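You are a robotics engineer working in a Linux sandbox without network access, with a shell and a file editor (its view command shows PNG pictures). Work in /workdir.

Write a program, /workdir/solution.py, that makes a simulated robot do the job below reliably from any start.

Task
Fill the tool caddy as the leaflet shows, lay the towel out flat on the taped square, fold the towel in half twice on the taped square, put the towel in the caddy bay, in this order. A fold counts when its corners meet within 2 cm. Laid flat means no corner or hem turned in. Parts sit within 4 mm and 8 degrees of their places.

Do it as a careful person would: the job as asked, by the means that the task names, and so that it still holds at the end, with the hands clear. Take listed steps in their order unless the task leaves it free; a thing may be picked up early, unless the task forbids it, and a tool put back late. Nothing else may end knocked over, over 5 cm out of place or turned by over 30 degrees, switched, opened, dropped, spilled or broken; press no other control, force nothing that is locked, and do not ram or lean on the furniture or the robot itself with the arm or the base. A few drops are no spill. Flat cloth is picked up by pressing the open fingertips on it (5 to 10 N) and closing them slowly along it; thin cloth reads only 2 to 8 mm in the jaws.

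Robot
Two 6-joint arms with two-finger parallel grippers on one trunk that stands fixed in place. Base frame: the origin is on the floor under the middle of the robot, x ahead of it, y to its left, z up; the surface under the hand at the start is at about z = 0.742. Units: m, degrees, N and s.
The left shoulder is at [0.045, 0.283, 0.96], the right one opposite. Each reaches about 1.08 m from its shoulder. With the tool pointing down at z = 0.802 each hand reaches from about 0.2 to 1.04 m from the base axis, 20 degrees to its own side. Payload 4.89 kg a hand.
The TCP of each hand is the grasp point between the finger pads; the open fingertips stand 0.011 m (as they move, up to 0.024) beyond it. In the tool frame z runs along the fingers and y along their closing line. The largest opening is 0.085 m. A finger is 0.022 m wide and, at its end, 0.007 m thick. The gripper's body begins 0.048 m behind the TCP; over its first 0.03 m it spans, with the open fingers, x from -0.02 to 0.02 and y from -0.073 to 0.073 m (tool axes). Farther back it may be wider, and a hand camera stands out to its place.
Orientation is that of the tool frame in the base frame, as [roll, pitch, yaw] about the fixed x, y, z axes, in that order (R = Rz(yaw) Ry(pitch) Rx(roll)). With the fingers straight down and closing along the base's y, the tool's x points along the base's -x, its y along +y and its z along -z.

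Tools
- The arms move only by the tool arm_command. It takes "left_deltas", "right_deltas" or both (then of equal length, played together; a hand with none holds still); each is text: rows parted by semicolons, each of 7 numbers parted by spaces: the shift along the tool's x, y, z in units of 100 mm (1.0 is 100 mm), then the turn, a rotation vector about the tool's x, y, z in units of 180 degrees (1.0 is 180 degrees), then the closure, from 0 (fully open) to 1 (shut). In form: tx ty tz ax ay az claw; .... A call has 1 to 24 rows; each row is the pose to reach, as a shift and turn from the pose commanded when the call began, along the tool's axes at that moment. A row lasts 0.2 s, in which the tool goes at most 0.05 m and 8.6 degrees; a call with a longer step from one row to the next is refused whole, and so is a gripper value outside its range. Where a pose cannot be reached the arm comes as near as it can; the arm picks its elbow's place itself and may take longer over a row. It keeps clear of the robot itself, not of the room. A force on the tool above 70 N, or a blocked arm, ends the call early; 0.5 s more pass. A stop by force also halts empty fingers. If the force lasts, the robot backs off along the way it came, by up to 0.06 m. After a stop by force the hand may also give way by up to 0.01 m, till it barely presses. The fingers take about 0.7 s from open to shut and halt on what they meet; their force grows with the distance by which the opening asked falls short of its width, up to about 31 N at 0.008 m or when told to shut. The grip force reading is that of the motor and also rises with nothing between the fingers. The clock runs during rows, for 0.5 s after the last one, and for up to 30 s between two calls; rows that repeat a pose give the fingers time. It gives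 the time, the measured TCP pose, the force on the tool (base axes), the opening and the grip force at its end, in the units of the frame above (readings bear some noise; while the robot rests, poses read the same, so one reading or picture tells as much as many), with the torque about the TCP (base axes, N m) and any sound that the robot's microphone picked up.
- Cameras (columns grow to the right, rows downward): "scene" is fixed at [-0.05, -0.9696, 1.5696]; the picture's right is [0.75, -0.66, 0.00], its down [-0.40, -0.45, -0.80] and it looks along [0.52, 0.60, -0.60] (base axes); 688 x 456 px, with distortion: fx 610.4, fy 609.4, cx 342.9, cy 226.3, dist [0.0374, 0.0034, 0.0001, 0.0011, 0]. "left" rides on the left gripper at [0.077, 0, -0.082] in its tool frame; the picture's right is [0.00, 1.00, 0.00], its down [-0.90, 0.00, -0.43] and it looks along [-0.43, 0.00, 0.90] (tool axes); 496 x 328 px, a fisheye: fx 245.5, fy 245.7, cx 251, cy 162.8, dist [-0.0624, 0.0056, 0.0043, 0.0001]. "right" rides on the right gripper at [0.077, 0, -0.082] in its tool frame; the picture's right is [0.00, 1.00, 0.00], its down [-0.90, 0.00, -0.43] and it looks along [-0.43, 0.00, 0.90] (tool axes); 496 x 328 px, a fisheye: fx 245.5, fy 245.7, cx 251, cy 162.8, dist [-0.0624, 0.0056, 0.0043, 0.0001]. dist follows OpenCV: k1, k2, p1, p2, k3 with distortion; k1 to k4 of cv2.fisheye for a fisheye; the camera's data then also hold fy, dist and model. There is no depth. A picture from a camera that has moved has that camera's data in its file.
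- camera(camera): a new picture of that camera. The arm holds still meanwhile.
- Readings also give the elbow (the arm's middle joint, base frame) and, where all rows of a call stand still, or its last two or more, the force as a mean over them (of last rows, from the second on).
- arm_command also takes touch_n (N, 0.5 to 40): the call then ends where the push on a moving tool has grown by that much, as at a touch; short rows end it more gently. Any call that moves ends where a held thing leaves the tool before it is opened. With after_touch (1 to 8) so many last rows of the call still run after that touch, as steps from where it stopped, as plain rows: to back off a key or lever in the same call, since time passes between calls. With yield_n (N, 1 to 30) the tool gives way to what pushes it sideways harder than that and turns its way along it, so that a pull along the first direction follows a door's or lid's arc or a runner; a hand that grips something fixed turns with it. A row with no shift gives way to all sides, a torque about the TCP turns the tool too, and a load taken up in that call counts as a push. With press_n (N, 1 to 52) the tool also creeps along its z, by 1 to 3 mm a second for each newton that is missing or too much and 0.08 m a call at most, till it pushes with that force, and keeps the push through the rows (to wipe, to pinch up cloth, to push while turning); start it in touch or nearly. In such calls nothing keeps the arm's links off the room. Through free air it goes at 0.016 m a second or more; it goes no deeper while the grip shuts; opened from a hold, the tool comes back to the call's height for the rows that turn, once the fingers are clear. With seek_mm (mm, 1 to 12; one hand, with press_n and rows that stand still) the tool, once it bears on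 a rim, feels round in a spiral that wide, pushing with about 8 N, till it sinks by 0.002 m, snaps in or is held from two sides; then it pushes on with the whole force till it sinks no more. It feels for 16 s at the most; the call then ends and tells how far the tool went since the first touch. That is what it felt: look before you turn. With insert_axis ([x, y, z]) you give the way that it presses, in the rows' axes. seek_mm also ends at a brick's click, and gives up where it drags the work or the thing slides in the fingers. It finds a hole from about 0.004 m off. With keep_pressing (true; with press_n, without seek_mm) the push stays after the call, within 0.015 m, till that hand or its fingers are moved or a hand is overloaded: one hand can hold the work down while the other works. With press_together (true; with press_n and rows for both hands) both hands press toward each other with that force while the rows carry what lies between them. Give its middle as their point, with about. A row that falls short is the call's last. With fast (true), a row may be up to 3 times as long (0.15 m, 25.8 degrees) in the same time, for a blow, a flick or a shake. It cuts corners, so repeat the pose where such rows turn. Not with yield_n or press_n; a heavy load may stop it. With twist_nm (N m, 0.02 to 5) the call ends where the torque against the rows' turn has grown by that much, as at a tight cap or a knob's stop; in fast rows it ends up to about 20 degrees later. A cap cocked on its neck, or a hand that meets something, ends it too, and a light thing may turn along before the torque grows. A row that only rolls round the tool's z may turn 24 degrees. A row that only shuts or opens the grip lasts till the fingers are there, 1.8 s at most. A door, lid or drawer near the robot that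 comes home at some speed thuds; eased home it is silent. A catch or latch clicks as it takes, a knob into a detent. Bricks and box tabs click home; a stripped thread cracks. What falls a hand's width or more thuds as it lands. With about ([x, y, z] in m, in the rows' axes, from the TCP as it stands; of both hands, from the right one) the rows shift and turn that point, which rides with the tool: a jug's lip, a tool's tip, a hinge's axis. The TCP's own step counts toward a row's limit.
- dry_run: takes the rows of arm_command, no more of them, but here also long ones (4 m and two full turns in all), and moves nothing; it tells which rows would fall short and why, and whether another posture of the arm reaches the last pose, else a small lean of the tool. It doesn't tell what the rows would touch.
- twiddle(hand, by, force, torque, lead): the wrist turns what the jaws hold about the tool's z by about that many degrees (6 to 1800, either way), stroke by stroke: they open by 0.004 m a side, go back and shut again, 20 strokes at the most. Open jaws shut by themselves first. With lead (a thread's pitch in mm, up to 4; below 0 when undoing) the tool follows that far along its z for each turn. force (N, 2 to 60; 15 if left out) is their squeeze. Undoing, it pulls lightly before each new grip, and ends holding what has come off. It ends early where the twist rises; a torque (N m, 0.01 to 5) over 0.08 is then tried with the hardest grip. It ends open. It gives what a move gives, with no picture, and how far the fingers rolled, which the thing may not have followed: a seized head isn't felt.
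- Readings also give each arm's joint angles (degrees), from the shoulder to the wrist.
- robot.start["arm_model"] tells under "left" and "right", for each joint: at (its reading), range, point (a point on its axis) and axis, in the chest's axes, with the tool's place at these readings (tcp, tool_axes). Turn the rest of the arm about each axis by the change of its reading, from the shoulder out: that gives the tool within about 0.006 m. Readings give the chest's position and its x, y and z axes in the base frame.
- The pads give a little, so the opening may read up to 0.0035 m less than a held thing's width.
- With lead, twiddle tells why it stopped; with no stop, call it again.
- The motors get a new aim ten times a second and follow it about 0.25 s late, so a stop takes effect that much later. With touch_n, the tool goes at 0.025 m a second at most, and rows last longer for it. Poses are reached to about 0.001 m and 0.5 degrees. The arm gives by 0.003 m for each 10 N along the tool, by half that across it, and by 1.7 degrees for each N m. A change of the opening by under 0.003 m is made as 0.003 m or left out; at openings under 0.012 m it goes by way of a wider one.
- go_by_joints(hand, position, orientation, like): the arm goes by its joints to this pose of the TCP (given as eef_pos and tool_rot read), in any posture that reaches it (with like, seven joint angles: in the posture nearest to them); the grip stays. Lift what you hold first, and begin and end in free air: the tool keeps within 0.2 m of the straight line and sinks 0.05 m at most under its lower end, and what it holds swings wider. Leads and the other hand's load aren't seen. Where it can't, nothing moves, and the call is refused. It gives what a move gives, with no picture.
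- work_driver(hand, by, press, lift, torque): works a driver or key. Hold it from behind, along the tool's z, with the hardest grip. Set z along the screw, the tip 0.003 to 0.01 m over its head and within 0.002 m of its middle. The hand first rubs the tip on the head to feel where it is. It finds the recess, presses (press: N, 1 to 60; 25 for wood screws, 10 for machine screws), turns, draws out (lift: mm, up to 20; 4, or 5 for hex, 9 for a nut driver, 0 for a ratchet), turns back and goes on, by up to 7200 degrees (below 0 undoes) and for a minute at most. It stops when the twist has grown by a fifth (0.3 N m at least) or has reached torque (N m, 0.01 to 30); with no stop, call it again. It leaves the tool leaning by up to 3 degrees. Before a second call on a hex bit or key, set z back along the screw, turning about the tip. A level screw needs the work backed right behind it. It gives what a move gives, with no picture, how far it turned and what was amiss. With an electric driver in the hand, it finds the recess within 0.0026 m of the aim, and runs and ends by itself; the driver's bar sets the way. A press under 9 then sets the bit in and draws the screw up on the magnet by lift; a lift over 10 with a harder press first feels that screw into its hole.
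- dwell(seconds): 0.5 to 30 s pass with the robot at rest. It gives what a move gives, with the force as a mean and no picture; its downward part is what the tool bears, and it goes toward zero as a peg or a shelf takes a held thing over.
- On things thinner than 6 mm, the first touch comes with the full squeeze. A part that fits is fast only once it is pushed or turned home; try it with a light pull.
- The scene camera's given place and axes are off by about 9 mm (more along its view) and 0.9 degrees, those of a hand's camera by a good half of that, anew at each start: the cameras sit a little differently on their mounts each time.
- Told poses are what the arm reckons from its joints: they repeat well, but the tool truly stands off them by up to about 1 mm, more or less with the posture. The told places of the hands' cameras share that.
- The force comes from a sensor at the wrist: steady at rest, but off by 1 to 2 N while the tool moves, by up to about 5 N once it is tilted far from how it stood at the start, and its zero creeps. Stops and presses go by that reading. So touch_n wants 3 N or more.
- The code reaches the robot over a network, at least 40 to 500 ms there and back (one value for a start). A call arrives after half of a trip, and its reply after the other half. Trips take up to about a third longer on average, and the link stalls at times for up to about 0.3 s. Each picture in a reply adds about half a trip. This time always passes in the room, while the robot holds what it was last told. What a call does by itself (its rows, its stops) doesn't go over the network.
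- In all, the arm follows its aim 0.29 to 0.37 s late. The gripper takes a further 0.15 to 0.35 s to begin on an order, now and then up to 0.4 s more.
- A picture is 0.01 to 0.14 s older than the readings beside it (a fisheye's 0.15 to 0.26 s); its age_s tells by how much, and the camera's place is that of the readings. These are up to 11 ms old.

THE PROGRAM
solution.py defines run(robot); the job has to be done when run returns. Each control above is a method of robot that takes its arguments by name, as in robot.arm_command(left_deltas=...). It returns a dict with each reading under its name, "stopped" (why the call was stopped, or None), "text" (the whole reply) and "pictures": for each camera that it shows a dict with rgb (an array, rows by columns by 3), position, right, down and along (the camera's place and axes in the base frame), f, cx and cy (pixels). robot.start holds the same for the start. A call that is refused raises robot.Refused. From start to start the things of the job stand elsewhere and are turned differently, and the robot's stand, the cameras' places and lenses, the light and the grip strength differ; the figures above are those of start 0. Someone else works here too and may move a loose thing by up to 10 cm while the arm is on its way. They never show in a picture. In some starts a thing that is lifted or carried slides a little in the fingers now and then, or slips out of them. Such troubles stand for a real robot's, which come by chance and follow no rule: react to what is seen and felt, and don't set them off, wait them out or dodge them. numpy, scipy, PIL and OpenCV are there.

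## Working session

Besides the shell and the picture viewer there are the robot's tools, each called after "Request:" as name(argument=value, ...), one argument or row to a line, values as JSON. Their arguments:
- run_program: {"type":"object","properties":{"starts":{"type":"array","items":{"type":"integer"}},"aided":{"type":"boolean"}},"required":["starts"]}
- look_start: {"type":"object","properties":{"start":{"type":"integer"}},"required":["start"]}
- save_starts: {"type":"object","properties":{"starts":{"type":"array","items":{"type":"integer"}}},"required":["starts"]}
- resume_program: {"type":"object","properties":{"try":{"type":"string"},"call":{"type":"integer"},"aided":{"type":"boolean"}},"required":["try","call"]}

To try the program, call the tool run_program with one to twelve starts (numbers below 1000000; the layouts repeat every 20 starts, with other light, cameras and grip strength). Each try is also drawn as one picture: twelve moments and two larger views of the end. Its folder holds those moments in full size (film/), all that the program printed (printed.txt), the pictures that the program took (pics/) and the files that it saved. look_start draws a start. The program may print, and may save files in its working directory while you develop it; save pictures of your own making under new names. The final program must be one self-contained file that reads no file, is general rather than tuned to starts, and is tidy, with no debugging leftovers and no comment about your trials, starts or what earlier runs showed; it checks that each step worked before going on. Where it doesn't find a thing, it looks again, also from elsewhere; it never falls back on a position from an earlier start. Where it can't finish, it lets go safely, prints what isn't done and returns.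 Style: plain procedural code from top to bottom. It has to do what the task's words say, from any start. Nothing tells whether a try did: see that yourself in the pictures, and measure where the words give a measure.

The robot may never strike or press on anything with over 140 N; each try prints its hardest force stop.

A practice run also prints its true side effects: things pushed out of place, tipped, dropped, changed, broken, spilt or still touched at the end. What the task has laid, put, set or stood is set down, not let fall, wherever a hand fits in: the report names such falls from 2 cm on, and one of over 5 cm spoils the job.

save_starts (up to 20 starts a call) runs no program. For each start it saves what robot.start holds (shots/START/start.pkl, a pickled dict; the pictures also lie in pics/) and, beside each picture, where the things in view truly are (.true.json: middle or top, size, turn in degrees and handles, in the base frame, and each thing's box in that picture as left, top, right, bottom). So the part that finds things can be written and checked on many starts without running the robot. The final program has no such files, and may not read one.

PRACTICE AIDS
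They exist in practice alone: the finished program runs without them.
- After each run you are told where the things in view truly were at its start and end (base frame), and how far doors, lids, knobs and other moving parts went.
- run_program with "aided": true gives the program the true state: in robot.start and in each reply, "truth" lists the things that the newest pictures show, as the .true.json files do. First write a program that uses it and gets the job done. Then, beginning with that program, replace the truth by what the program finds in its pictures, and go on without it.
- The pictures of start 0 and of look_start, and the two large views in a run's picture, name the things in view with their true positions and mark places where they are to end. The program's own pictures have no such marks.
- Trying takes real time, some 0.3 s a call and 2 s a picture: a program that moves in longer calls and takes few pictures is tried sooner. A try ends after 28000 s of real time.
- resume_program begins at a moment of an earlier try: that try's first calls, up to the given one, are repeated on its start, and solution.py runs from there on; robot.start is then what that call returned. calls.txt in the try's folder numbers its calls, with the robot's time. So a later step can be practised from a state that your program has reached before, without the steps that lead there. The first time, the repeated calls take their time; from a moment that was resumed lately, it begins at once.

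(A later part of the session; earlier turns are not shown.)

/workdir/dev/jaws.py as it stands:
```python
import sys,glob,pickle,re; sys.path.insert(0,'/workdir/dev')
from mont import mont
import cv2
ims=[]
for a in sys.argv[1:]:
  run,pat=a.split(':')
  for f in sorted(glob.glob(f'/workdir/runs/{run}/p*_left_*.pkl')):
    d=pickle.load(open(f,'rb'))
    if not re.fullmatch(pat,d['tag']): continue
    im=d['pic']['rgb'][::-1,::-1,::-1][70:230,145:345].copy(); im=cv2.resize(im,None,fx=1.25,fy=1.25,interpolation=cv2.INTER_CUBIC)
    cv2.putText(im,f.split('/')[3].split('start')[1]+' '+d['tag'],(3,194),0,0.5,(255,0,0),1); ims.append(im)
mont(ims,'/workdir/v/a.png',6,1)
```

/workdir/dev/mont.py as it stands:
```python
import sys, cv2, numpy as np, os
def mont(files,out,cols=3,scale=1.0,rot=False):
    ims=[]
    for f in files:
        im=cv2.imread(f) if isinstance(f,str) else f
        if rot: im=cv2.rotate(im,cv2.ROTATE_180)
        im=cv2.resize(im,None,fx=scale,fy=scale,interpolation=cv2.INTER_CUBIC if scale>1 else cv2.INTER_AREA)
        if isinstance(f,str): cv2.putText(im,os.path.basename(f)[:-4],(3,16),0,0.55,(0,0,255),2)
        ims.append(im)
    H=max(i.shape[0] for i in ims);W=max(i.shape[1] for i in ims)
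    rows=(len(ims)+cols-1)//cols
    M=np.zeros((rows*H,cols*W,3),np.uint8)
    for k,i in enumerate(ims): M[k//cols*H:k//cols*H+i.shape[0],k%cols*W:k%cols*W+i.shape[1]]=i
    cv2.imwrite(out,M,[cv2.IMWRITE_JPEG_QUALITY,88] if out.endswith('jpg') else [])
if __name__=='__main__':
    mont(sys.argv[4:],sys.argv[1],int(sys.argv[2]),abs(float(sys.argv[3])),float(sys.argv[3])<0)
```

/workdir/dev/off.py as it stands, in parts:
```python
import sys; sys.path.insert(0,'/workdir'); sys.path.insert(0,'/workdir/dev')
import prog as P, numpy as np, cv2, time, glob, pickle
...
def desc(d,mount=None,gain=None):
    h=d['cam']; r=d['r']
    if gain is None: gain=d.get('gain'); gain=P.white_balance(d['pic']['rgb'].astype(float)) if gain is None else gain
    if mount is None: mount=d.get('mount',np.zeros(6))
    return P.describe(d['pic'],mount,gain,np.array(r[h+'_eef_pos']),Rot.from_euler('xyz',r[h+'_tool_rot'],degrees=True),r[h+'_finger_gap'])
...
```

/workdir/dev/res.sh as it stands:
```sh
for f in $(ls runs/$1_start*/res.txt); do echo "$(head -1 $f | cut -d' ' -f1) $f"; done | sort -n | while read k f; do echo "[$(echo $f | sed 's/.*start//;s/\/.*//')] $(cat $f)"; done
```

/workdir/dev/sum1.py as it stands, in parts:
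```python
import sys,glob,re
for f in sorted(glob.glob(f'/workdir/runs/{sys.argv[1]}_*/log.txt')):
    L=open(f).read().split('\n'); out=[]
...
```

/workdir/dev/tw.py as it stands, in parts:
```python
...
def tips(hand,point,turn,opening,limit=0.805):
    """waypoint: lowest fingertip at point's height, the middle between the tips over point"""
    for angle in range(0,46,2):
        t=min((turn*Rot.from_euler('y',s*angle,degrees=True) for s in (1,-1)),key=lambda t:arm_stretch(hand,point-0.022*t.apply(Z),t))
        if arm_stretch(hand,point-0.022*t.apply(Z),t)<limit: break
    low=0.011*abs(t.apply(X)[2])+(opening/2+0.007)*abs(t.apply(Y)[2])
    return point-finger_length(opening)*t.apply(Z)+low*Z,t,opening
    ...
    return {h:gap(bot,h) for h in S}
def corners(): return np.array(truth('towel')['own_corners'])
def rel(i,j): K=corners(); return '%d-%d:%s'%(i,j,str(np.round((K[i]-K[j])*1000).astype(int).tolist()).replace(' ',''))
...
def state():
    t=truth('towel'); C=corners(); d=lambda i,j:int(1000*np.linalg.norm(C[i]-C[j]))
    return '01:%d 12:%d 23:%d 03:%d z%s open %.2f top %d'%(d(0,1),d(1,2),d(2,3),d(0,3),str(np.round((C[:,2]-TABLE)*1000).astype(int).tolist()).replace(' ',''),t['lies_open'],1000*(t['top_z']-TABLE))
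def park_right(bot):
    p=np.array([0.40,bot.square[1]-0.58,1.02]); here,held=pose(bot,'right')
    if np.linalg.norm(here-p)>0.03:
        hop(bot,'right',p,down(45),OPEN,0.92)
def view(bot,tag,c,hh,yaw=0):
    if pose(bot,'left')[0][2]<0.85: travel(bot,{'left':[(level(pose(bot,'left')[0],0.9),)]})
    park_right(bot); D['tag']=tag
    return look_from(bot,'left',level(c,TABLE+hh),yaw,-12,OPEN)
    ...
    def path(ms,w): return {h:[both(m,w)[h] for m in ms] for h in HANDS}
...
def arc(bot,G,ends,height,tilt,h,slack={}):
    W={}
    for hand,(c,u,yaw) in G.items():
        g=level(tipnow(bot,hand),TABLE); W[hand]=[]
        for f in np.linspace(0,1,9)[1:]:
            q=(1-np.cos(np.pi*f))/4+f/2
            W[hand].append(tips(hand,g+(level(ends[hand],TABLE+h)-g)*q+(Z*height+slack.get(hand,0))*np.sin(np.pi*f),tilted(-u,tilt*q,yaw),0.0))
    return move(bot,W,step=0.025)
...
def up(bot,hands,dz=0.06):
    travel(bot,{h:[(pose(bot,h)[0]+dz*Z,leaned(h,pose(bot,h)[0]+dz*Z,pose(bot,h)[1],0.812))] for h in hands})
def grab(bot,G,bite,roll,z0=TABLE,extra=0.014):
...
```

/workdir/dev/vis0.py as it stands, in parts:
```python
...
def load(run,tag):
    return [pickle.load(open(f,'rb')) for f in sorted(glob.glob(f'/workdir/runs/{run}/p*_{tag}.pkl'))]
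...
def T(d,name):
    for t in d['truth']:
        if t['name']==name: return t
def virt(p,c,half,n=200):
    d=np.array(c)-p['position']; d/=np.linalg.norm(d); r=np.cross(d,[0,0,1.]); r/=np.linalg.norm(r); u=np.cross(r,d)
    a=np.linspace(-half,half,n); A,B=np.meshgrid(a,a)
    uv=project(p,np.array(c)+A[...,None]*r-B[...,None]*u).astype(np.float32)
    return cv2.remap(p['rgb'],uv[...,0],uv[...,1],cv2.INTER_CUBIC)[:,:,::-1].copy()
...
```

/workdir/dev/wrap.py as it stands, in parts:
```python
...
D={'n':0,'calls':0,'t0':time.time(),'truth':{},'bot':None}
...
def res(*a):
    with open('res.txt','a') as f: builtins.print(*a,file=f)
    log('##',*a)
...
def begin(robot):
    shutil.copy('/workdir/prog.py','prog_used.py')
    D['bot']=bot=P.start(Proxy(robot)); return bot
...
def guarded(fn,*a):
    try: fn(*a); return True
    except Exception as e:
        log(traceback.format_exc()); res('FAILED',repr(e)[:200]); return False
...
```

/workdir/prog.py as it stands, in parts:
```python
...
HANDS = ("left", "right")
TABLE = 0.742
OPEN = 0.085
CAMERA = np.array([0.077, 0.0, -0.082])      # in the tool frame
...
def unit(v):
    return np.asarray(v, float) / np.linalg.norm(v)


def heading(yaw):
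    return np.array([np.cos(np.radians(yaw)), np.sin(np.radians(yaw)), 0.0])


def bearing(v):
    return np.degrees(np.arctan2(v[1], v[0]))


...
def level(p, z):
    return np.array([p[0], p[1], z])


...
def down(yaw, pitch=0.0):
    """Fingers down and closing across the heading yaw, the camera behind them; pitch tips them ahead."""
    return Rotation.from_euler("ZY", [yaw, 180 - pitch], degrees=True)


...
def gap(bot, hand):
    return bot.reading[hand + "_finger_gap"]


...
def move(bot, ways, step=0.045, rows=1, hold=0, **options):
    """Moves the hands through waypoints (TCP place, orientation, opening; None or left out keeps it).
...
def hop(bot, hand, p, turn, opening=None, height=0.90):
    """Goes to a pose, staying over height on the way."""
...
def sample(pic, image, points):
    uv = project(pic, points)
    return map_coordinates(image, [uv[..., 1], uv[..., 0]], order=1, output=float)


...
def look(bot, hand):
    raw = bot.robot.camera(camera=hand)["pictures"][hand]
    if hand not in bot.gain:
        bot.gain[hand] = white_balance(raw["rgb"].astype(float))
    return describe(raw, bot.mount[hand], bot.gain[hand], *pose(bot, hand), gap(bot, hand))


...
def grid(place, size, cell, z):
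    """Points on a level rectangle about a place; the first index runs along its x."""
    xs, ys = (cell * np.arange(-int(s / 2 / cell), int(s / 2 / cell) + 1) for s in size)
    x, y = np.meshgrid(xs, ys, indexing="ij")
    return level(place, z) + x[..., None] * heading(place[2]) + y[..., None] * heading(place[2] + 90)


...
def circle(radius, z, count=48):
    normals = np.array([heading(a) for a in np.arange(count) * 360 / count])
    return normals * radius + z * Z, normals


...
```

```bash
cd /workdir; bash dev/res.sh 017 | cut -c1-190
```

```text
[49] 0 (0.025, 0.018, 3, 0.004, 35, 'out', 0, 0.085, 0.02, 3, 0.006, 35, 'out', 0, 'far', 0.05, 0)
drag {'left': 0.0022} 01:122 12:242 23:276 03:209 z[1,1,1,1] open 0.43 top 50
lay ((0.0029, 0.0029), np.float64(0.27)) 01:292 12:351 23:291 03:351 z[1,1,1,1] open 0.98 top 8
 held [0.0022, 0.0076] 2-1:[90,-28,78] 3-0:[65,-2,76]
 f1 2-1:[68,-6,4] 3-0:[68,2,5] top 19
 held [0.0022] 2-1:[73,-8,3] 3-1:[75,1,28] 0-1:[-44,-227,0]
 f2 2-1:[73,-8,3] 3-1:[64,22,7] 0-1:[-44,-227,1] top 35 SPREAD 271
 lift [0.0032] 0.0032 SPREAD 146
 bay 2-1:[70,11,9] 3-1:[16,-71,24] 0-1:[-77,-180,28] top 44 SPREAD 241
[43] 1 (0.025, 0.018, 3, 0.004, 35, 'axis', 0, 0.085, 0.02, 3, 0.006, 35, 'axis', 0, 'far', 0.03, 6)
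drag {'left': 0.0021} 01:102 12:210 23:278 03:167 z[1,6,1,1] open 0.41 top 47
lay ((0.0021, 0.0023), np.float64(0.257)) 01:287 12:352 23:287 03:348 z[1,1,1,1] open 0.97 top 11
 held [0.0021, 0.0027] 2-1:[86,3,76] 3-0:[77,18,78]
 f1 2-1:[86,-9,3] 3-0:[74,3,3] top 19
 held [0.0027] 2-1:[78,-5,2] 3-1:[73,-17,10] 0-1:[-51,-173,0]
 f2 2-1:[78,-4,3] 3-1:[73,-13,15] 0-1:[-51,-173,0] top 30 SPREAD 212
 lift [0.0023] 0.0021 SPREAD 121
[45] 2 (0.025, 0.018, 3, 0.004, 35, 'out', 5, 0.085, 0.024, 3, 0.006, 35, 'out', 5, 'open', 0.025, 6)
drag {'left': 0.0021} 01:151 12:234 23:284 03:206 z[1,22,1,1] open 0.49 top 55
lay ((0.0021, 0.0023), np.float64(0.258)) 01:293 12:350 23:286 03:352 z[1,1,1,1] open 0.98 top 8
 held [0.0012, 0.0023] 2-1:[171,-41,9] 3-0:[97,14,99]
 f1 2-1:[170,-42,10] 3-0:[86,-11,2] top 19
 held [0.0028] 2-1:[169,-41,9] 3-1:[89,-12,27] 0-1:[-34,-254,14]
 f2 2-1:[168,-41,10] 3-1:[84,-7,13] 0-1:[-37,-253,12] top 36 SPREAD 294
 lift [0.0028] 0.0028 SPREAD 294
 bay 2-1:[46,-103,19] 3-1:[8,-151,18] 0-1:[-159,-212,0] top 51 SPREAD 265
[48] 3 (0.025, 0.022, 3, 0.004, 35, 'out', 0, 0.06, 0.02, 3, 0.006, 35, 'out', 0, 'near', 0.025, 6)
drag {'left': 0.0024} 01:118 12:166 23:275 03:184 z[1,1,1,2] open 0.41 top 50
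lay ((0.0024, 0.0024), np.float64(0.256)) 01:291 12:349 23:289 03:355 z[2,1,1,1] open 1.00 top 9
 held [0.0019, 0.0024] 2-1:[24,-17,13] 3-0:[26,4,3]
FAILED Unfinished('an arm was stopped on its way')
[50] 4 (0.015, 0.018, 3, 0.004, 35, 'out', 0, 0.06, 0.024, 3, 0.006, 35, 'out', 5, 'far', 0.05, 0)
drag {'left': 0.001} 01:81 12:244 23:287 03:220 z[3,20,1,2] open 0.50 top 46
lay ((0.0024, 0.0028), np.float64(0.252)) 01:288 12:350 23:284 03:352 z[1,3,1,1] open 0.99 top 7
   missed ['left'] 0.018
 held [0.0059, 0.0024] 2-1:[356,-4,0] 3-0:[301,16,46]
 f1 2-1:[356,-3,2] 3-0:[320,0,0] top 15
 held [0.0024] 2-1:[354,-4,-2] 3-1:[190,-226,-2] 0-1:[34,-26,37]
 f2 2-1:[354,-5,-2] 3-1:[191,-228,-2] 0-1:[15,-34,13] top 39 SPREAD 354
 lift [0.0084] 0.0032 SPREAD 155
FAILED Unfinished('an arm was stopped on its way')
[44] 5 (0.015, 0.018, 5, 0.004, 20, 'out', 5, 0.085, 0.02, 6, 0.006, 20, 'out', 5, 'far', 0.04, 4)
drag {'left': 0.0028} 01:139 12:124 23:233 03:226 z[1,4,1,1] open 0.44 top 54
lay ((0.0, 0.0024), np.float64(0.189)) 01:181 12:33 23:121 03:269 z[1,1,13,6] open 0.34 top 40
[42] 6 (0.04, 0.018, 3, 0.004, 35, 'out', 0, 0.085, 0.016, 6, 0.006, 35, 'out', 0, 'spine', 0.03, 6)
drag {'left': 0.0024} 01:111 12:235 23:268 03:193 z[1,10,1,2] open 0.42 top 51
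lay ((0.002, 0.0024), np.float64(0.268)) 01:292 12:351 23:294 03:348 z[1,7,1,3] open 0.98 top 32
 held [0.0077, 0.002] 2-1:[107,-18,81] 3-0:[113,19,96]
 f1 2-1:[103,-37,-4] 3-0:[103,14,4] top 41
 held [0.0319] 2-1:[103,-37,-4] 3-1:[96,-261,-3] 0-1:[-2,-289,-6]
 f2 2-1:[104,-36,-4] 3-1:[97,-271,-3] 0-1:[-3,-291,-6] top 40 SPREAD 291
   missed ['left'] 0.03
   missed ['left'] 0.03
 lift [0.0035] 0.0035 SPREAD 285
[46] 7 (0.04, 0.022, 3, 0.008, 0, 'out', 5, 0.085, 0.02, 3, 0.01, 0, 'out', 5, 'far', 0.05, 0)
drag {'left': 0.0025} 01:111 12:169 23:247 03:248 z[1,1,1,3] open 0.46 top 52
lay ((0.0025, 0.0), np.float64(0.298)) 01:133 12:262 23:212 03:88 z[1,16,10,1] open 0.36 top 44
[41] 8 (0.025, 0.014, 5, 0.004, 35, 'out', 0, 0.07, 0.028, 3, 0.006, 35, 'out', 0, 'spine', 0.04, 4)
drag {'left': 0.0019} 01:160 12:195 23:284 03:252 z[1,5,1,1] open 0.49 top 55
lay ((0.0019, 0.0019), np.float64(0.255)) 01:291 12:348 23:281 03:351 z[2,1,1,1] open 0.98 top 10
   missed ['left'] 0.014
   missed ['left'] 0.014
   missed ['left'] 0.014
 held [0.03, 0.0019] 2-1:[244,-184,0] 3-0:[33,7,13]
FAILED Unfinished('an arm was stopped on its way')
[47] 9 (0.025, 0.018, 3, 0.004, 35, 'axis', 5, 0.07, 0.02, 9, 0.006, 35, 'out', 0, 'near', 0.035, 6)
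drag {'left': 0.0019} 01:107 12:225 23:273 03:164 z[1,1,2,1] open 0.41 top 56
lay ((0.0019, 0.0), np.float64(0.298)) 01:174 12:314 23:235 03:196 z[1,36,4,8] open 0.35 top 45
[51] 10 (0.025, 0.018, 3, 0.008, 35, 'out', 0, 0.045, 0.02, 3, 0.006, 35, 'out', 0, 'open', 0.035, 6)
drag {'left': 0.0015} 01:106 12:223 23:287 03:241 z[1,1,1,2] open 0.52 top 51
lay ((0.0021, 0.0025), np.float64(0.245)) 01:290 12:352 23:285 03:347 z[1,1,1,2] open 0.98 top 9
 held [0.0021, 0.0021] 2-1:[354,-18,0] 3-0:[315,12,38]
 f1 2-1:[354,-18,0] 3-0:[346,-5,0] top 11
 held [0.0008] 2-1:[352,-15,0] 3-1:[329,-293,0] 0-1:[-14,-289,0]
 f2 2-1:[352,-15,0] 3-1:[329,-293,0] 0-1:[-14,-289,0] top 11 SPREAD 457
 lift [0.0008] 0.0011 SPREAD 371
 bay 2-1:[22,85,0] 3-1:[248,114,0] 0-1:[-54,79,31] top 60 SPREAD 305
[40] 11 (0.025, 0.026, 3, 0.004, 35, 'out', 0, 0.085, 0.034, 0, 0.006, 35, 'out', 5, 'far', 0.03, 10)
drag {'left': 0.0041} 01:100 12:213 23:246 03:236 z[1,1,5,2] open 0.47 top 52
lay ((0.0023, 0.002), np.float64(0.211)) 01:291 12:345 23:264 03:355 z[1,1,1,1] open 0.97 top 15
 held [0.0029, 0.0029] 2-1:[17,3,18] 3-0:[20,22,5]
FAILED Unfinished('an arm was stopped on its way')
```

```bash
cd /workdir && cat > dev/show2.py <<'E'
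import sys; sys.path.insert(0,'/workdir/dev')
from off import *
import re
# show2.py half cols px runglob:tag[:index] ...
half=float(sys.argv[1]); cols=int(sys.argv[2]); px=int(sys.argv[3]); ims=[]
for a in sys.argv[4:]:
    run,tag,*ix=a.split(':')
    for dr in sorted(glob.glob('/workdir/runs/'+run),key=lambda s:int(s.split('start')[1])):
        ds=load(dr.split('/')[-1],tag)
        if ix and ds: ds=[ds[int(ix[0])]]
        for d in ds:
            p=desc(d); t=T(d,'towel') if d['truth'] else None
            c=t['centre'] if t else p.position
            g=P.grid((c[0],c[1],180),(2*half,2*half),2*half/px,P.TABLE+0.003)
            im=(np.stack([P.sample(p,p.rgb[...,k],g) for k in (2,1,0)],-1)*210).clip(0,255).astype(np.uint8).copy()
            for i,q in enumerate(np.array(t['own_corners']) if t else []):
                q=p.position+(q-p.position)*(P.TABLE+0.003-p.position[2])/(q[2]-p.position[2])
                uv=(int((half-(q[1]-c[1]))*px/2/half),int((half-(q[0]-c[0]))*px/2/half)); cv2.circle(im,uv,2,(255,0,0),-1); cv2.putText(im,str(i),(uv[0]+3,uv[1]+12),0,0.4,(255,0,0),1)
            cv2.putText(im,dr.split('start')[1]+' '+tag,(3,12),0,0.45,(0,0,0),1); ims.append(im)
import os
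if os.path.exists('/workdir/v/a.png'): os.remove('/workdir/v/a.png')
mont(ims,'/workdir/v/a.png',cols,1)
E
python3 dev/show2.py 0.17 4 340 '017_*:heap:0'
```

```text
(no output)
```

View /workdir/v/a.png

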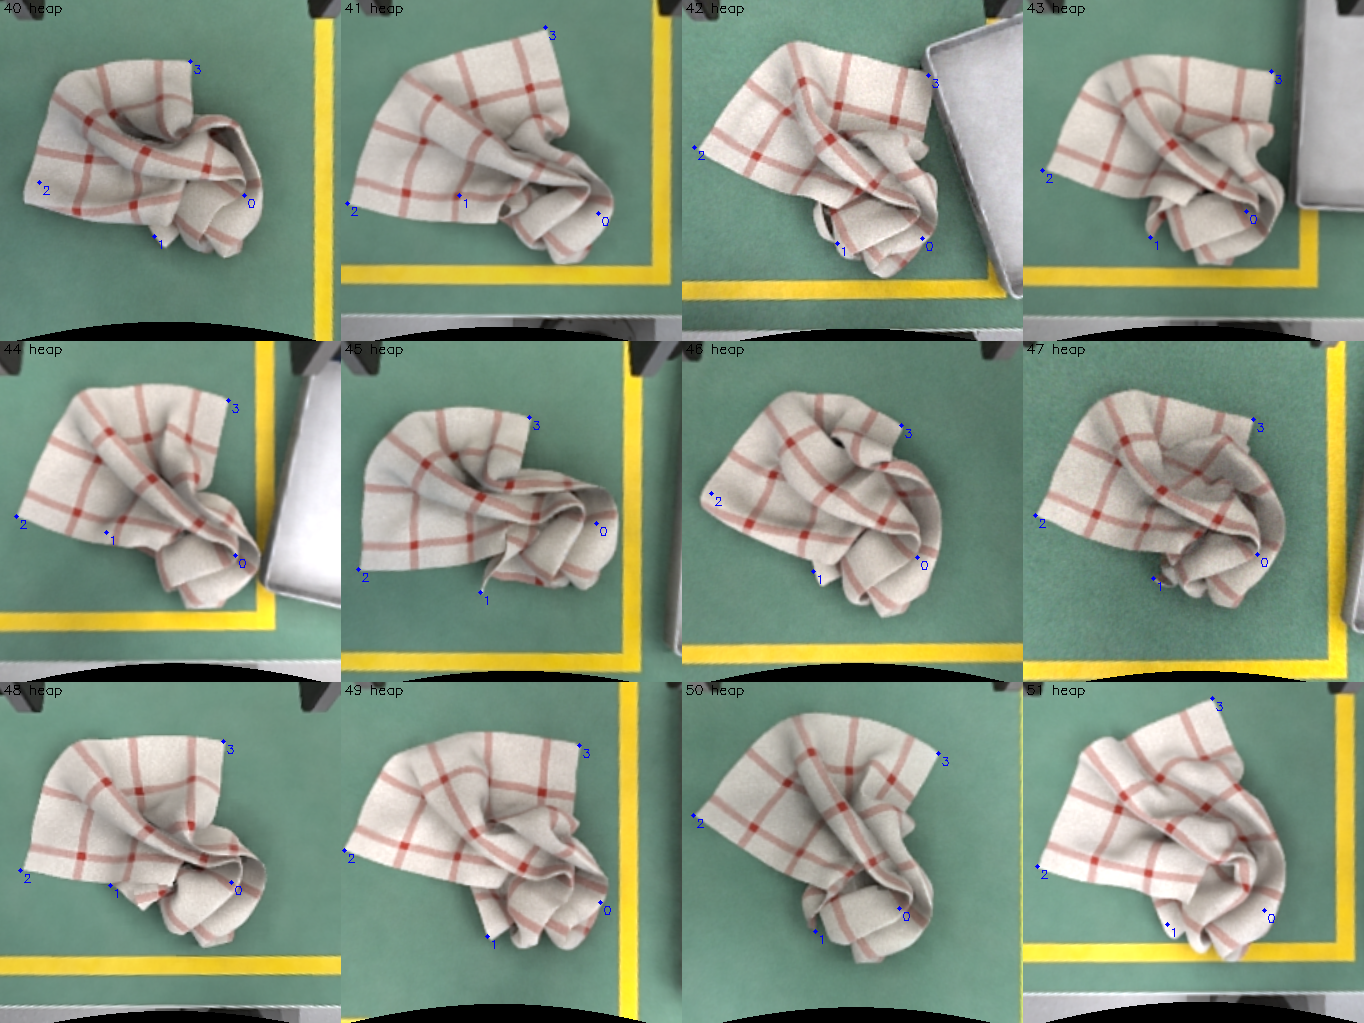

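```bash
cd /workdir && for s in 49 48 51 50; do echo "== $s"; grep -E " (arc|release_slide|up) " runs/017_start$s/log.txt | head -5 | cut -c1-520; done; grep -h -B2 -A3 "70 N\|force" runs/017_start44/log.txt | cut -c1-330 | head -12; grep -h LEAF runs/017_*/log.txt | cut -c1-120
```

```text
== 49
 44   85.3  298 up                 l [0.7157,0.3816,0.8207] F[-0.7,-0.4,-0.5] gap 0.0551 g0 | r [0.7131,0.0395,0.8195] F[-0.5,0.4,-0.8] gap 0.0551 g0  
 56  111.9  432 arc                l [0.4237,0.3181,0.8452] F[-1.0,-1.0,-0.6] gap 0.0022 g6 | r [0.4168,0.0775,0.8405] F[-0.4,2.7,-0.1] gap 0.0022 g9  ["left hand out of reach, approached as far as the arm can: row 19 (row 19: the arm would meet the robot's body; short by 0.004 m and 0.0 degrees)"]
 58  114.0  446 release_slide      l [0.4236,0.3181,0.8451] F[-0.9,-0.5,-0.6] gap 0.0040 g0 | r [0.4175,0.0776,0.8187] F[-1.1,2.3,0.3] gap 0.0040 g0  ["left hand out of reach, approached as far as the arm can: row 1 (row 1: the arm would meet the robot's body; short by 0.024 m and 2.0 degrees)"]
 59  115.8  449 release_slide      l [0.4236,0.3181,0.8452] F[-0.9,-0.7,-1.0] gap 0.0119 g0 | r [0.4147,0.0775,0.8145] F[-1.4,2.1,0.1] gap 0.0119 g0  ["left hand out of reach, approached as far as the arm can: row 1 (row 1: the arm would meet the robot's body; short by 0.007 m and 1.0 degrees)"]
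 60  117.1  451 up                 l [0.4237,0.3179,0.9055] F[-1.4,-1.1,-1.7] gap 0.0119 g0 | r [0.4146,0.0777,0.8743] F[-1.0,2.6,-0.2] gap 0.0119 g0  
== 48
 41   72.9  265 up                 l [0.7634,0.3736,0.8211] F[0.0,-0.2,0.4] gap 0.0547 g0 | r [0.7624,0.0463,0.8187] F[0.1,0.1,-0.5] gap 0.0547 g0  
 50   95.7  377 arc                l [0.4326,0.3104,0.7676] F[-0.7,-2.5,1.4] gap 0.0019 g29 | r [0.4314,0.0696,0.7675] F[0.6,1.2,0.4] gap 0.0024 g29  
 52   97.6  394 release_slide      l [0.4379,0.3116,0.7733] F[-0.7,-1.0,0.3] gap 0.0120 g0 | r [0.4362,0.0689,0.7737] F[-0.3,-0.4,0.9] gap 0.0125 g0  
 53   98.5  403 release_slide      l [0.4339,0.3109,0.7732] F[-0.5,-1.3,1.0] gap 0.0120 g0 | r [0.4291,0.0694,0.7737] F[0.6,0.1,0.7] gap 0.0125 g0  ["left hand out of reach, approached as far as the arm can: row 1 (row 1: the arm would meet the robot's body; short by 0.004 m and 0.0 degrees)"]
 54   99.5  409 up                 l [0.4338,0.3107,0.7753] F[-0.9,-1.7,1.0] gap 0.0120 g0 | r [0.429,0.069,0.8035] F[-0.2,-0.7,0.3] gap 0.0125 g0  ["left hand out of reach, approached as far as the arm can: row 1 (row 1: the arm would meet the robot's body; short by 0.028 m and 0.0 degrees)"]
== 51
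 38   78.5  304 up                 l [0.7655,0.4182,0.8214] F[0.4,-0.1,-0.4] gap 0.0553 g0 | r [0.7639,0.1028,0.8211] F[0.1,0.2,-0.4] gap 0.0547 g0  
 50  104.3  397 arc                l [0.7287,0.3813,0.807] F[0.4,-0.7,-0.2] gap 0.0008 g0 | r [0.7178,0.1428,0.8061] F[0.3,-0.1,-0.3] gap 0.0021 g30  ['stopped in row 3 (left hand): the held thing left the tool; the commanded pose is now the measured one']
 52  109.3  412 release_slide      l [0.7206,0.3817,0.7776] F[0.5,-0.7,-0.5] gap 0.0116 g0 | r [0.7089,0.143,0.7769] F[-0.2,-0.1,0.2] gap 0.0127 g0  
 53  112.1  415 release_slide      l [0.673,0.3812,0.8063] F[0.4,-0.6,-0.4] gap 0.0116 g0 | r [0.6618,0.1435,0.8066] F[-0.3,-0.4,-0.1] gap 0.0127 g0  
 54  113.5  418 up                 l [0.6726,0.3813,0.8663] F[0.0,-0.4,-0.6] gap 0.0116 g0 | r [0.6624,0.1435,0.8668] F[-0.5,0.4,-0.7] gap 0.0127 g0  
== 50
 41   86.5  293 up                 l [0.8637,0.2709,0.8207] F[-0.2,0.4,-0.4] gap 0.0553 g0 | r [0.8642,-0.0514,0.8184] F[0.5,0.1,-1.2] gap 0.0556 g0  
 61  126.1  501 arc                l [0.8116,0.2358,0.8133] F[-0.3,0.3,-0.5] gap 0.0000 g22 | r [0.8105,-0.0207,0.813] F[0.5,0.2,-0.8] gap 0.0021 g26  ['stopped in row 4 (left hand): the held thing left the tool; the commanded pose is now the measured one']
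 63  128.9  516 release_slide      l [0.8039,0.2354,0.7734] F[-0.2,1.1,0.4] gap 0.0123 g0 | r [0.8027,-0.0214,0.7733] F[-0.5,0.0,-1.1] gap 0.0119 g0  
 64  131.7  526 release_slide      l [0.7561,0.2344,0.8026] F[0.1,0.5,0.1] gap 0.0123 g0 | r [0.7548,-0.0214,0.8028] F[-0.2,0.4,-2.4] gap 0.0119 g0  
 65  133.1  528 up                 l [0.7559,0.2344,0.8622] F[-0.3,0.6,-0.2] gap 0.0123 g0 | r [0.7548,-0.0214,0.8624] F[-0.6,0.2,-2.0] gap 0.0119 g0  
 31   58.9  150 pinch              l [0.4662,0.1863,0.768] F[0.4,17.8,8.2] gap 0.0024 g41 | r [0.5874,0.0538,0.7681] F[0.3,0.3,6.5] gap 0.0024 g41 {'press_n': 7} 
 32   61.0  173 lay                l [0.4365,0.2209,0.9673] F[0.5,-0.5,-0.7] gap 0.0000 g33 | r [0.5036,0.0544,0.9671] F[0.5,-0.1,-0.4] gap 0.0024 g41  ['stopped in row 7 (left hand): the held thing left the tool; the commanded pose is now the measured one']
 33   63.7  190 lay                l [0.4279,0.2392,0.998] F[-0.1,-0.8,0.1] gap 0.0000 g33 | r [0.4821,0.0453,0.9964] F[-0.7,1.6,-2.7] gap 0.0024 g41 {'touch_n': 3.5} ["stopped in row 10 (right hand): the force on the tool changed by as much as was asked; the commanded pose now lies on the row's line, as far along as the tool go
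 34   65.8  207 lay                l [0.371,0.2537,1.1053] F[-0.8,0.3,0.4] gap 0.0000 g33 | r [0.3788,0.0661,1.0885] F[-0.2,0.0,0.0] gap 0.0000 g28  ['stops so far: 1, the hardest at 70 N', 'stopped in row 7 (right hand): the force on the tool passed its limit at 70 N (the readings are from after the stop); the commanded pose is
 35   67.3  213 release_stroke     l [0.3714,0.2536,1.1053] F[-0.3,-0.2,-0.3] gap 0.0148 g0 | r [0.3787,0.0657,1.0875] F[-0.4,-0.1,0.0] gap 0.0148 g0  ['stops so far: 1, the hardest at 70 N']
 36   73.5  221 release_stroke     l [0.3811,0.2627,0.9169] F[-0.4,-0.5,0.3] gap 0.0368 g0 | r [0.3881,0.0573,0.9099] F[-0.4,0.0,0.3] gap 0.0368 g0  ['stops so far: 1, the hardest at 70 N']
 37   79.2  248 release_stroke     l [0.4131,0.2941,0.7679] F[-0.8,-0.6,0.0] gap 0.0552 g0 | r [0.42,0.0262,0.7694] F[-0.5,0.4,0.7] gap 0.0552 g0  ['stops so far: 1, the hardest at 70 N']
 38   81.7  267 release_stroke     l [0.4071,0.288,0.764] F[-0.2,-0.2,0.8] gap 0.0552 g0 | r [0.414,0.0319,0.7653] F[-0.1,0.1,2.2] gap 0.0552 g0  ['stops so far: 1, the hardest at 70 N']
 39   83.4  280 release_stroke     l [0.4072,0.2882,0.7619] F[-1.4,0.2,5.9] gap 0.0552 g1 | r [0.4141,0.0319,0.7648] F[0.1,-0.3,4.1] gap 0.0552 g1 {'press_n': 5} ['stops so far: 1, the hardest at 70 N']
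 40   84.7  290 up                 l [0.4068,0.288,0.8194] F[-0.3,-0.8,0.0] gap 0.0552 g0 | r [0.4138,0.0317,0.8227] F[0.3,0.4,0.1] gap 0.0548 g0  ['stops so far: 1, the hardest at 70 N']
 41   86.0  292 view               l [0.4069,0.2884,0.8998] F[-0.3,-0.3,-0.6] gap 0.0548 g0  ['stops so far: 1, the hardest at 70 N']
 42   89.6  297 park_right         r [0.398,-0.4195,1.0189] F[0.2,0.3,0.0] gap 0.0852 g0  ['stops so far: 1, the hardest at 70 N']
LEAF [0.64983255 0.1606925  0.742     ] (array([ 0.24116745, -0.5216925 ,  0.133     ]), -95.0)
LEAF [0.6496527 0.3097999 0.742    ] (array([ 0.2693473, -0.4987999,  0.133    ]), -88.0)
LEAF [0.49964176 0.2582641  0.742     ] (array([ 0.25535824, -0.4582641 ,  0.133     ]), -98.0)
LEAF [0.5498825  0.25943051 0.742     ] (array([ 0.2751175 , -0.39143051,  0.133     ]), -96.0)
LEAF [0.55086743 0.16059052 0.742     ] (array([ 0.25613257, -0.39259052,  0.133     ]), -91.0)
LEAF [0.64875331 0.20982613 0.742     ] (array([ 0.26924669, -0.49882613,  0.133     ]), -76.0)
LEAF [0.64909805 0.25949426 0.742     ] (array([ 0.26490195, -0.51249426,  0.133     ]), -93.0)
LEAF [0.64993852 0.11064955 0.742     ] (array([ 0.26806148, -0.48164955,  0.133     ]), -95.0)
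LEAF [0.60014176 0.2090618  0.742     ] (array([ 0.26185824, -0.4130618 ,  0.133     ]), -97.0)
LEAF [0.55050844 0.21038534 0.742     ] (array([ 0.28049156, -0.43038534,  0.133     ]), -77.0)
LEAF [0.69981961 0.11048227 0.742     ] (array([ 0.27218039, -0.44948227,  0.133     ]), -87.0)
LEAF [0.59983651 0.26081645 0.742     ] (array([ 0.26516349, -0.48781645,  0.133     ]), -89.0)
```

```bash
cd /workdir
bash dev/res.sh 011 | cut -c1-150 | sed 's/01:[0-9]* 12:[0-9]* 23:[0-9]* 03:[0-9]* 02:[0-9]* 13:[0-9]*//' | grep -v " lift"
```

```text
[181] 0 (0.037, 0.005, 0, 0.035, 0.033, 0.008, 0, 0, 1, 0.038, 0.11, 0.01, 0, 'spine', 0.05)
w 0.257 flat  open 0.97 top 13
 f1 (0.0024, 0.0027) 2-1:[2,13,11] 3-0:[-12,16,15] top 16
 f2 0.0076 1-0:[-2,7,15] 2-0:[17,-18,0] 3-0:[-11,17,15] pen 0.26 top 38
 bay 1-0:[-17,5,0] 2-0:[123,95,0] 3-0:[76,121,0] pen 0.19 top 56
[61] 1 (0.037, 0.005, 5, 0.035, 0.033, 0.008, 0, 5, -1, 0.038, 0.11, 0.01, 5, 'spine', 0.05)
w 0.256 flat  open 0.99 top 8
 f1 (0.0024, 0.0024) 2-1:[0,0,16] 3-0:[6,1,15] top 17
 f2 0.0048 0-1:[-3,-6,13] 2-1:[-13,1,0] 3-1:[-10,3,4] pen 0.26 top 27
 bay 0-1:[-9,7,10] 2-1:[-13,34,0] 3-1:[-9,29,3] pen 0.26 top 34
[161] 2 (0.037, 0.005, 5, 0.035, 0.033, 0.012, 0, 5, 1, 0.038, 0.11, 0.015, 5, 'open', 0.05)
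w 0.261 flat  open 0.98 top 8
 f1 (0.0023, 0.0023) 2-1:[3,6,10] 3-0:[5,6,15] top 17
 f2 0.0036 1-0:[2,-3,8] 2-0:[6,-24,0] 3-0:[-5,5,5] pen 0.28 top 28
 bay 1-0:[-13,-2,9] 2-0:[4,-20,0] 3-0:[-10,4,2] pen 0.26 top 30
[201] 3 (0.037, 0.005, 5, 0.035, 0.033, 0.018, 0, 5, -1, 0.038, 0.11, 0.02, 5, 'far', 0.05)
w 0.257 flat  open 0.98 top 10
 f1 (0.0023, 0.0023) 2-1:[-2,1,15] 3-0:[20,26,15] top 16
 f2 0.0031 0-1:[0,30,9] 2-1:[-14,1,2] 3-1:[-12,28,0] pen 0.29 top 24
 bay 0-1:[13,39,12] 2-1:[0,12,1] 3-1:[33,16,0] pen 0.27 top 30
[121] 4 (0.037, 0.007, 5, 0.02, 0.033, 0.008, 0, 5, 1, 0.038, 0.085, 0.01, 5, 'far', 0.05)
w 0.260 flat  open 0.98 top 7
 f1 (0.0024, 0.0024) 2-1:[-2,6,9] 3-0:[21,2,16] top 17
 f2 0.0035 1-0:[20,-1,25] 2-0:[15,-22,5] 3-0:[9,7,12] pen 0.26 top 35
 bay 1-0:[-7,19,11] 2-0:[-1,-18,0] 3-0:[-13,6,7] pen 0.25 top 47
[221] 5 (0.037, 0.007, 5, 0.02, 0.033, 0.012, 0, 5, -1, 0.038, 0.085, 0.015, 5, 'near', 0.05)
miss (0.0024, 0.0)
[21] 6 (0.037, 0.007, 0, 0.05, 0.033, 0.012, 0, 5, 1, 0.034, 0.11, 0.015, 5, 'spine', 0.045)
w 0.255 flat  open 0.98 top 9
 f1 (0.002, 0.0024) 2-1:[-18,-5,13] 3-0:[-7,9,13] top 17
 f2 0.0048 1-0:[7,1,19] 2-0:[-10,1,8] 3-0:[-12,10,5] pen 0.26 top 27
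 bay 1-0:[-13,-19,21] 2-0:[-22,11,0] 3-0:[-14,23,9] pen 0.24 top 42
[101] 7 (0.037, 0.007, 15, 0.035, 0.028, 0.012, 0, 15, -1, 0.034, 0.11, 0.015, 15, 'open', 0.045)
w 0.259 flat  open 0.99 top 8
 f1 (0.0024, 0.0024) 2-1:[-23,5,10] 3-0:[-16,6,11] top 14
 f2 0.0052 0-1:[-3,3,9] 2-1:[-27,6,0] 3-1:[-20,9,5] pen 0.28 top 20
 bay 0-1:[15,-11,20] 2-1:[-8,32,4] 3-1:[75,-47,2] pen 0.28 top 45
[1] 8 (0.034, 0.005, 5, 0.035, 0.028, 0.008, 0, 5, 1, 0.042, 0.11, 0.015, 5, 'spine', 0.055)
w 0.262 flat  open 0.98 top 7
 f1 (0.0024, 0.0027) 2-1:[-2,4,10] 3-0:[25,25,15] top 17
 f2 0.0045 1-0:[19,11,31] 2-0:[8,7,17] 3-0:[25,25,15] pen 0.26 top 32
 bay 1-0:[29,-4,9] 2-0:[22,-15,0] 3-0:[8,7,20] pen 0.25 top 43
[81] 9 (0.034, 0.005, 15, 0.02, 0.028, 0.012, 0, 15, -1, 0.042, 0.11, 0.012, 15, 'far', 0.055)
w 0.267 flat  open 0.99 top 11
 f1 (0.0028, 0.0023) 2-1:[-13,0,13] 3-0:[6,2,16] top 18
 f2 0.0032 0-1:[-13,-5,13] 2-1:[-19,1,0] 3-1:[-17,7,4] pen 0.26 top 25
 bay 0-1:[-9,12,9] 2-1:[-12,10,2] 3-1:[-17,19,0] pen 0.25 top 32
[41] 10 (0.034, 0.007, 5, 0.035, 0.033, 0.012, 20, 5, 1, 0.038, 0.13, 0.012, 5, 'near', 0.045)
w 0.262 flat  open 0.98 top 8
 f1 (0.0024, 0.0029) 2-1:[-4,1,12] 3-0:[18,3,16] top 17
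 f2 0.0041 1-0:[9,-24,13] 2-0:[7,-29,3] 3-0:[6,4,16] pen 0.29 top 21
 bay 1-0:[74,53,7] 2-0:[12,-42,0] 3-0:[23,-1,2] pen 0.27 top 43
[141] 11 (0.034, 0.003, 5, 0.05, 0.028, 0.012, 20, 5, -1, 0.038, 0.13, 0.012, 5, 'spine', 0.05)
w 0.261 flat  open 0.99 top 10
 f1 (0.0024, 0.0024) 2-1:[0,6,8] 3-0:[4,14,15] top 18
 f2 0.0055 0-1:[13,24,0] 2-1:[-1,6,5] 3-1:[27,13,1] pen 0.26 top 25
 bay 0-1:[-52,37,0] 2-1:[-23,18,0] 3-1:[-3,45,0] pen 0.21 top 46
```

```bash
cd /workdir && python3 dev/show2.py 0.22 4 340 '017_*:flat:0'
```

```text
(no output)
```

View /workdir/v/a.png

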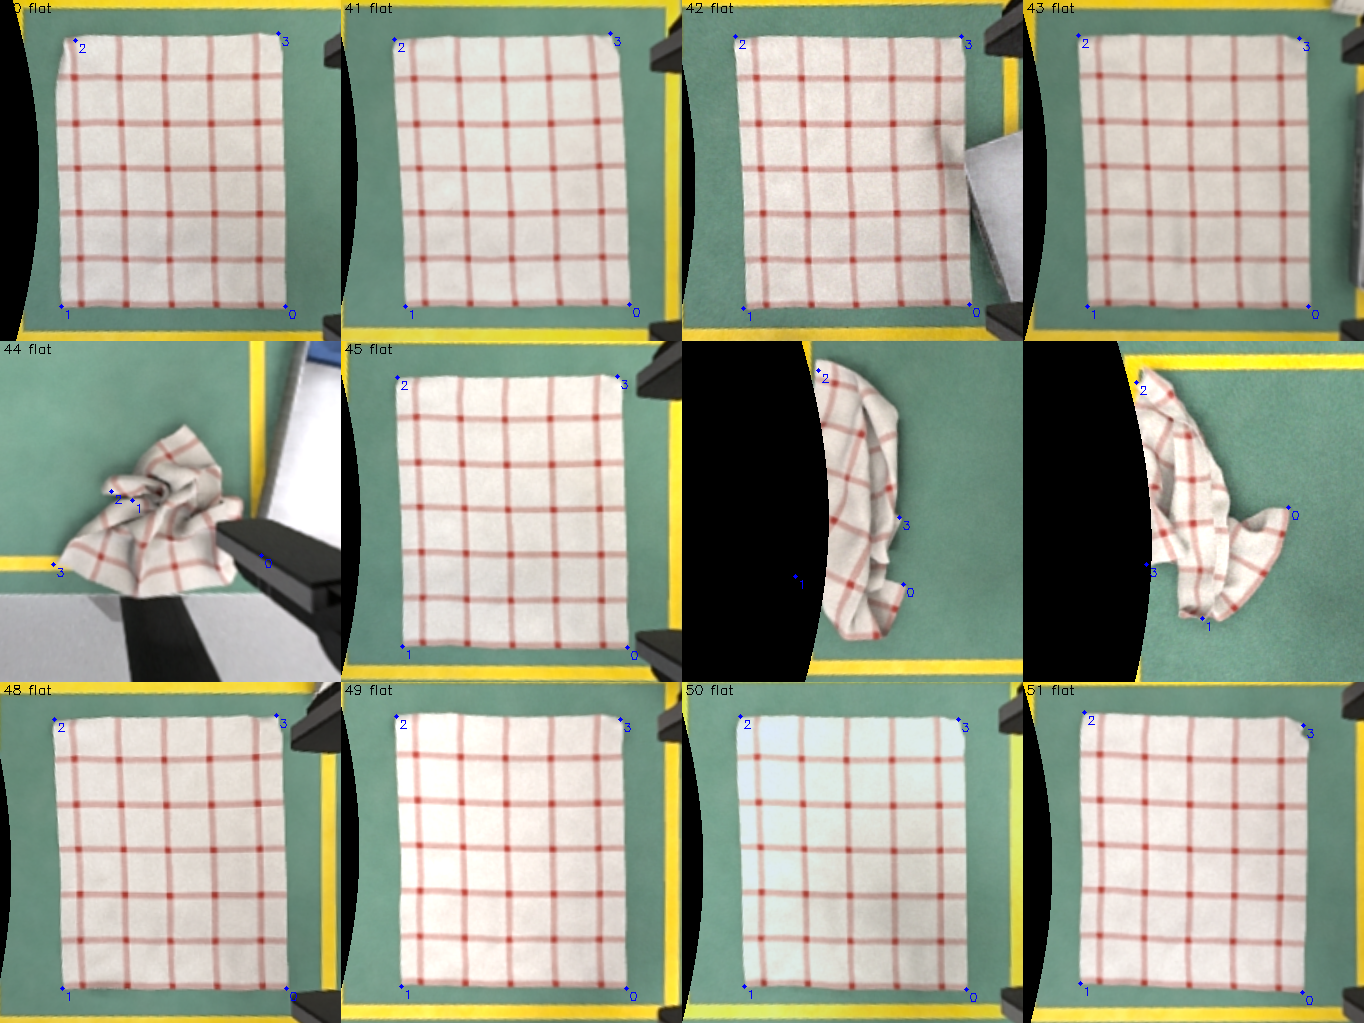

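```bash
cd /workdir && rm -f v/a.png && python3 dev/jaws.py '017_*:held1|held2|lift'
```

```text
(no output)
```

View /workdir/v/a.png

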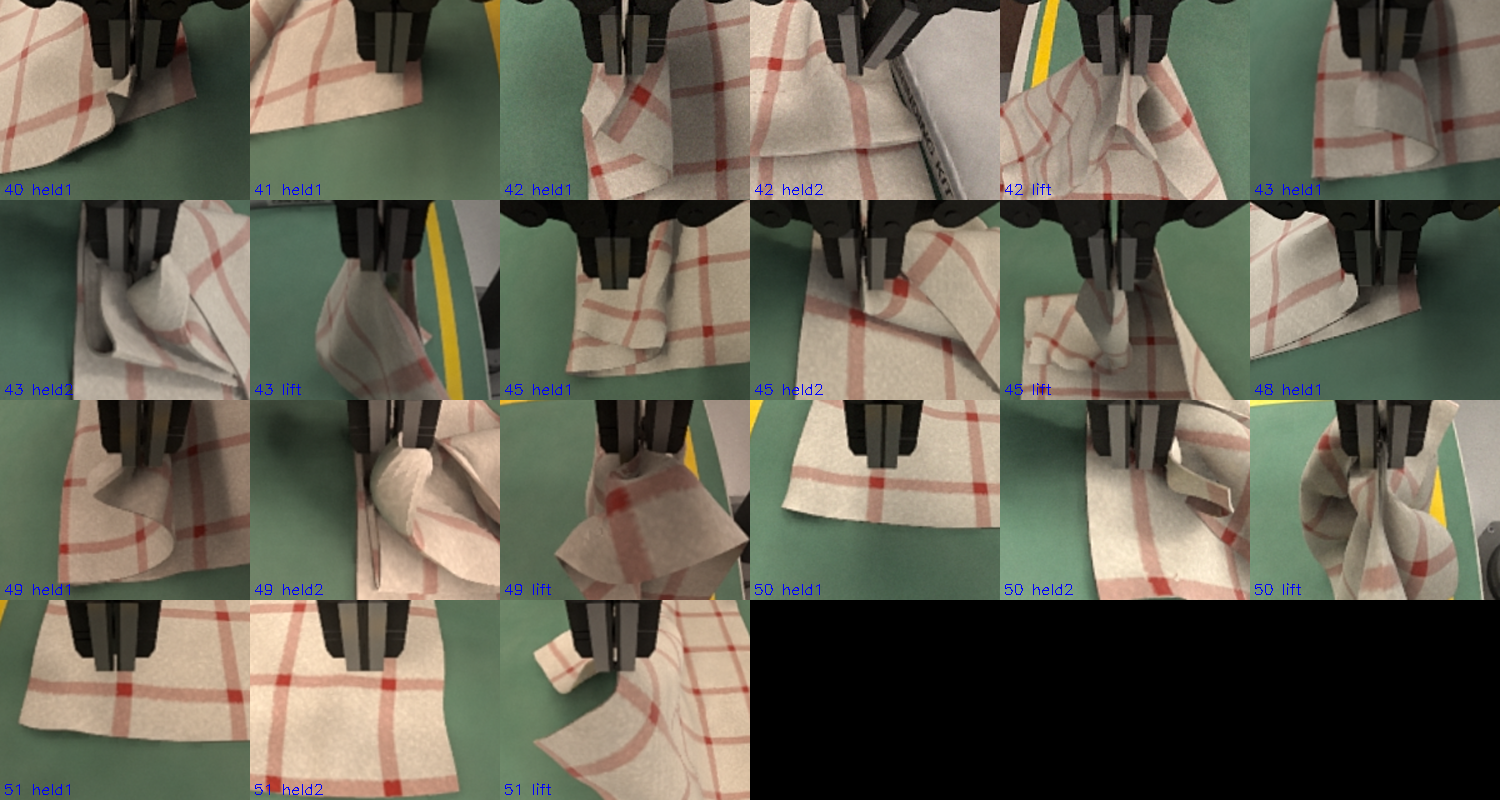

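```bash
cd /workdir && cat >> dev/tw.py <<'E'
def side(bot,tag,target,yaw,hand='left',pitch=35):
    D['tag']='side-'+tag; turn=down(yaw,pitch); eye=level(target-0.15*heading(yaw),0.825)
    hop(bot,hand,eye-turn.apply(CAMERA),turn,OPEN,0.83); look(bot,hand); D.setdefault('targets',[]).append(np.array(target).tolist()); pickle.dump(D['targets'],open('targets.pkl','wb'))
def resume(robot,square=(0.65,0.31,0)):
    bot=begin(robot); bot.square=np.array(square,float)
    for h in HANDS: bot.opening[h]=0.0 if gap(bot,h)<0.009 else min(OPEN,gap(bot,h))
    return bot
E
cat > dev/sides.py <<'E'
import sys,os; sys.path.insert(0,'/workdir/dev')
from off import *
ims=[]; half=float(sys.argv[1])
for run in sys.argv[2:]:
  for dr in sorted(glob.glob('/workdir/runs/'+run+'_*')):
    tg=pickle.load(open(dr+'/targets.pkl','rb'))
    for d,t in zip(load(dr.split('/')[-1],'side-*'),tg):
        im=virt(d['pic'],np.array(t)+[0,0,0.006],half,300)[60:240].copy(); cv2.putText(im,run+' '+d['tag'][5:],(3,14),0,0.5,(255,0,0),1); ims.append(im)
if os.path.exists('/workdir/v/a.png'): os.remove('/workdir/v/a.png')
mont(ims,'/workdir/v/a.png',4,1)
E
cat > solution.py <<'E'
import sys; sys.path.insert(0,'/workdir/dev')
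from tw import *
def job(bot):
    mid=np.array([0.63,0.30,TABLE]); view(bot,'flat',mid,0.40); C=corners(); res(state(),C)
    side(bot,'c3',C[3],45); side(bot,'c3b',C[3],-45)
    # iron corner 3
    p=level(C[3]+heading(135)*0.016,TABLE); R=down(45)
    hop(bot,'left',*tips('left',p+0.03*Z,R,0.0),0.83); move(bot,{'left':[tips('left',p+0.012*Z,R,0.0),tips('left',p+0.002*Z,R,0.0)]},step=0.005)
    move(bot,{'left':[()]},rows=24,press_n=12); move(bot,{'left':[()]},rows=24,press_n=12); up(bot,['left'])
    side(bot,'ironed',C[3],45); res('ironed',state())
    C=corners(); ex=unit((C[2]-C[1]+C[3]-C[0])*[1,1,0]); ey=np.cross(Z,ex); a0=bearing(ex); inset=0.055; bite=0.033
    G={'left':(C[1]-ey*inset,ex,a0-90),'right':(C[0]+ey*inset,ex,a0+90)}
    g=grab(bot,G,bite,0,extra=0.02); D['tag']='held0'; look(bot,'left'); K=corners()
    F2,F3=C[1]+ex*0.351,C[0]+ex*0.351
    arc(bot,G,{'left':F2-ex*bite-ey*inset,'right':F3-ex*bite+ey*inset},0.125,0,0.008,{'left':-ey*0.002,'right':ey*0.002})
    D['tag']='held1'; look(bot,'left'); res(' held',g,corners()[1]-F2,corners()[0]-F3)
    move(bot,{h:[(None,None,0.05)] for h in G},rows=6,hold=2); up(bot,HANDS); park_right(bot)
    side(bot,'f1 c1',F2-ey*0.03,-90); res(' f1',corners()[1]-F2,corners()[0]-F3,state()); side(bot,'f1 c0',F3+ey*0.03,-90)
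    view(bot,'fold1',mid+0.08*X,0.3)
def run(robot):
    guarded(job,resume(robot))
E
```

```text
(no output)
```

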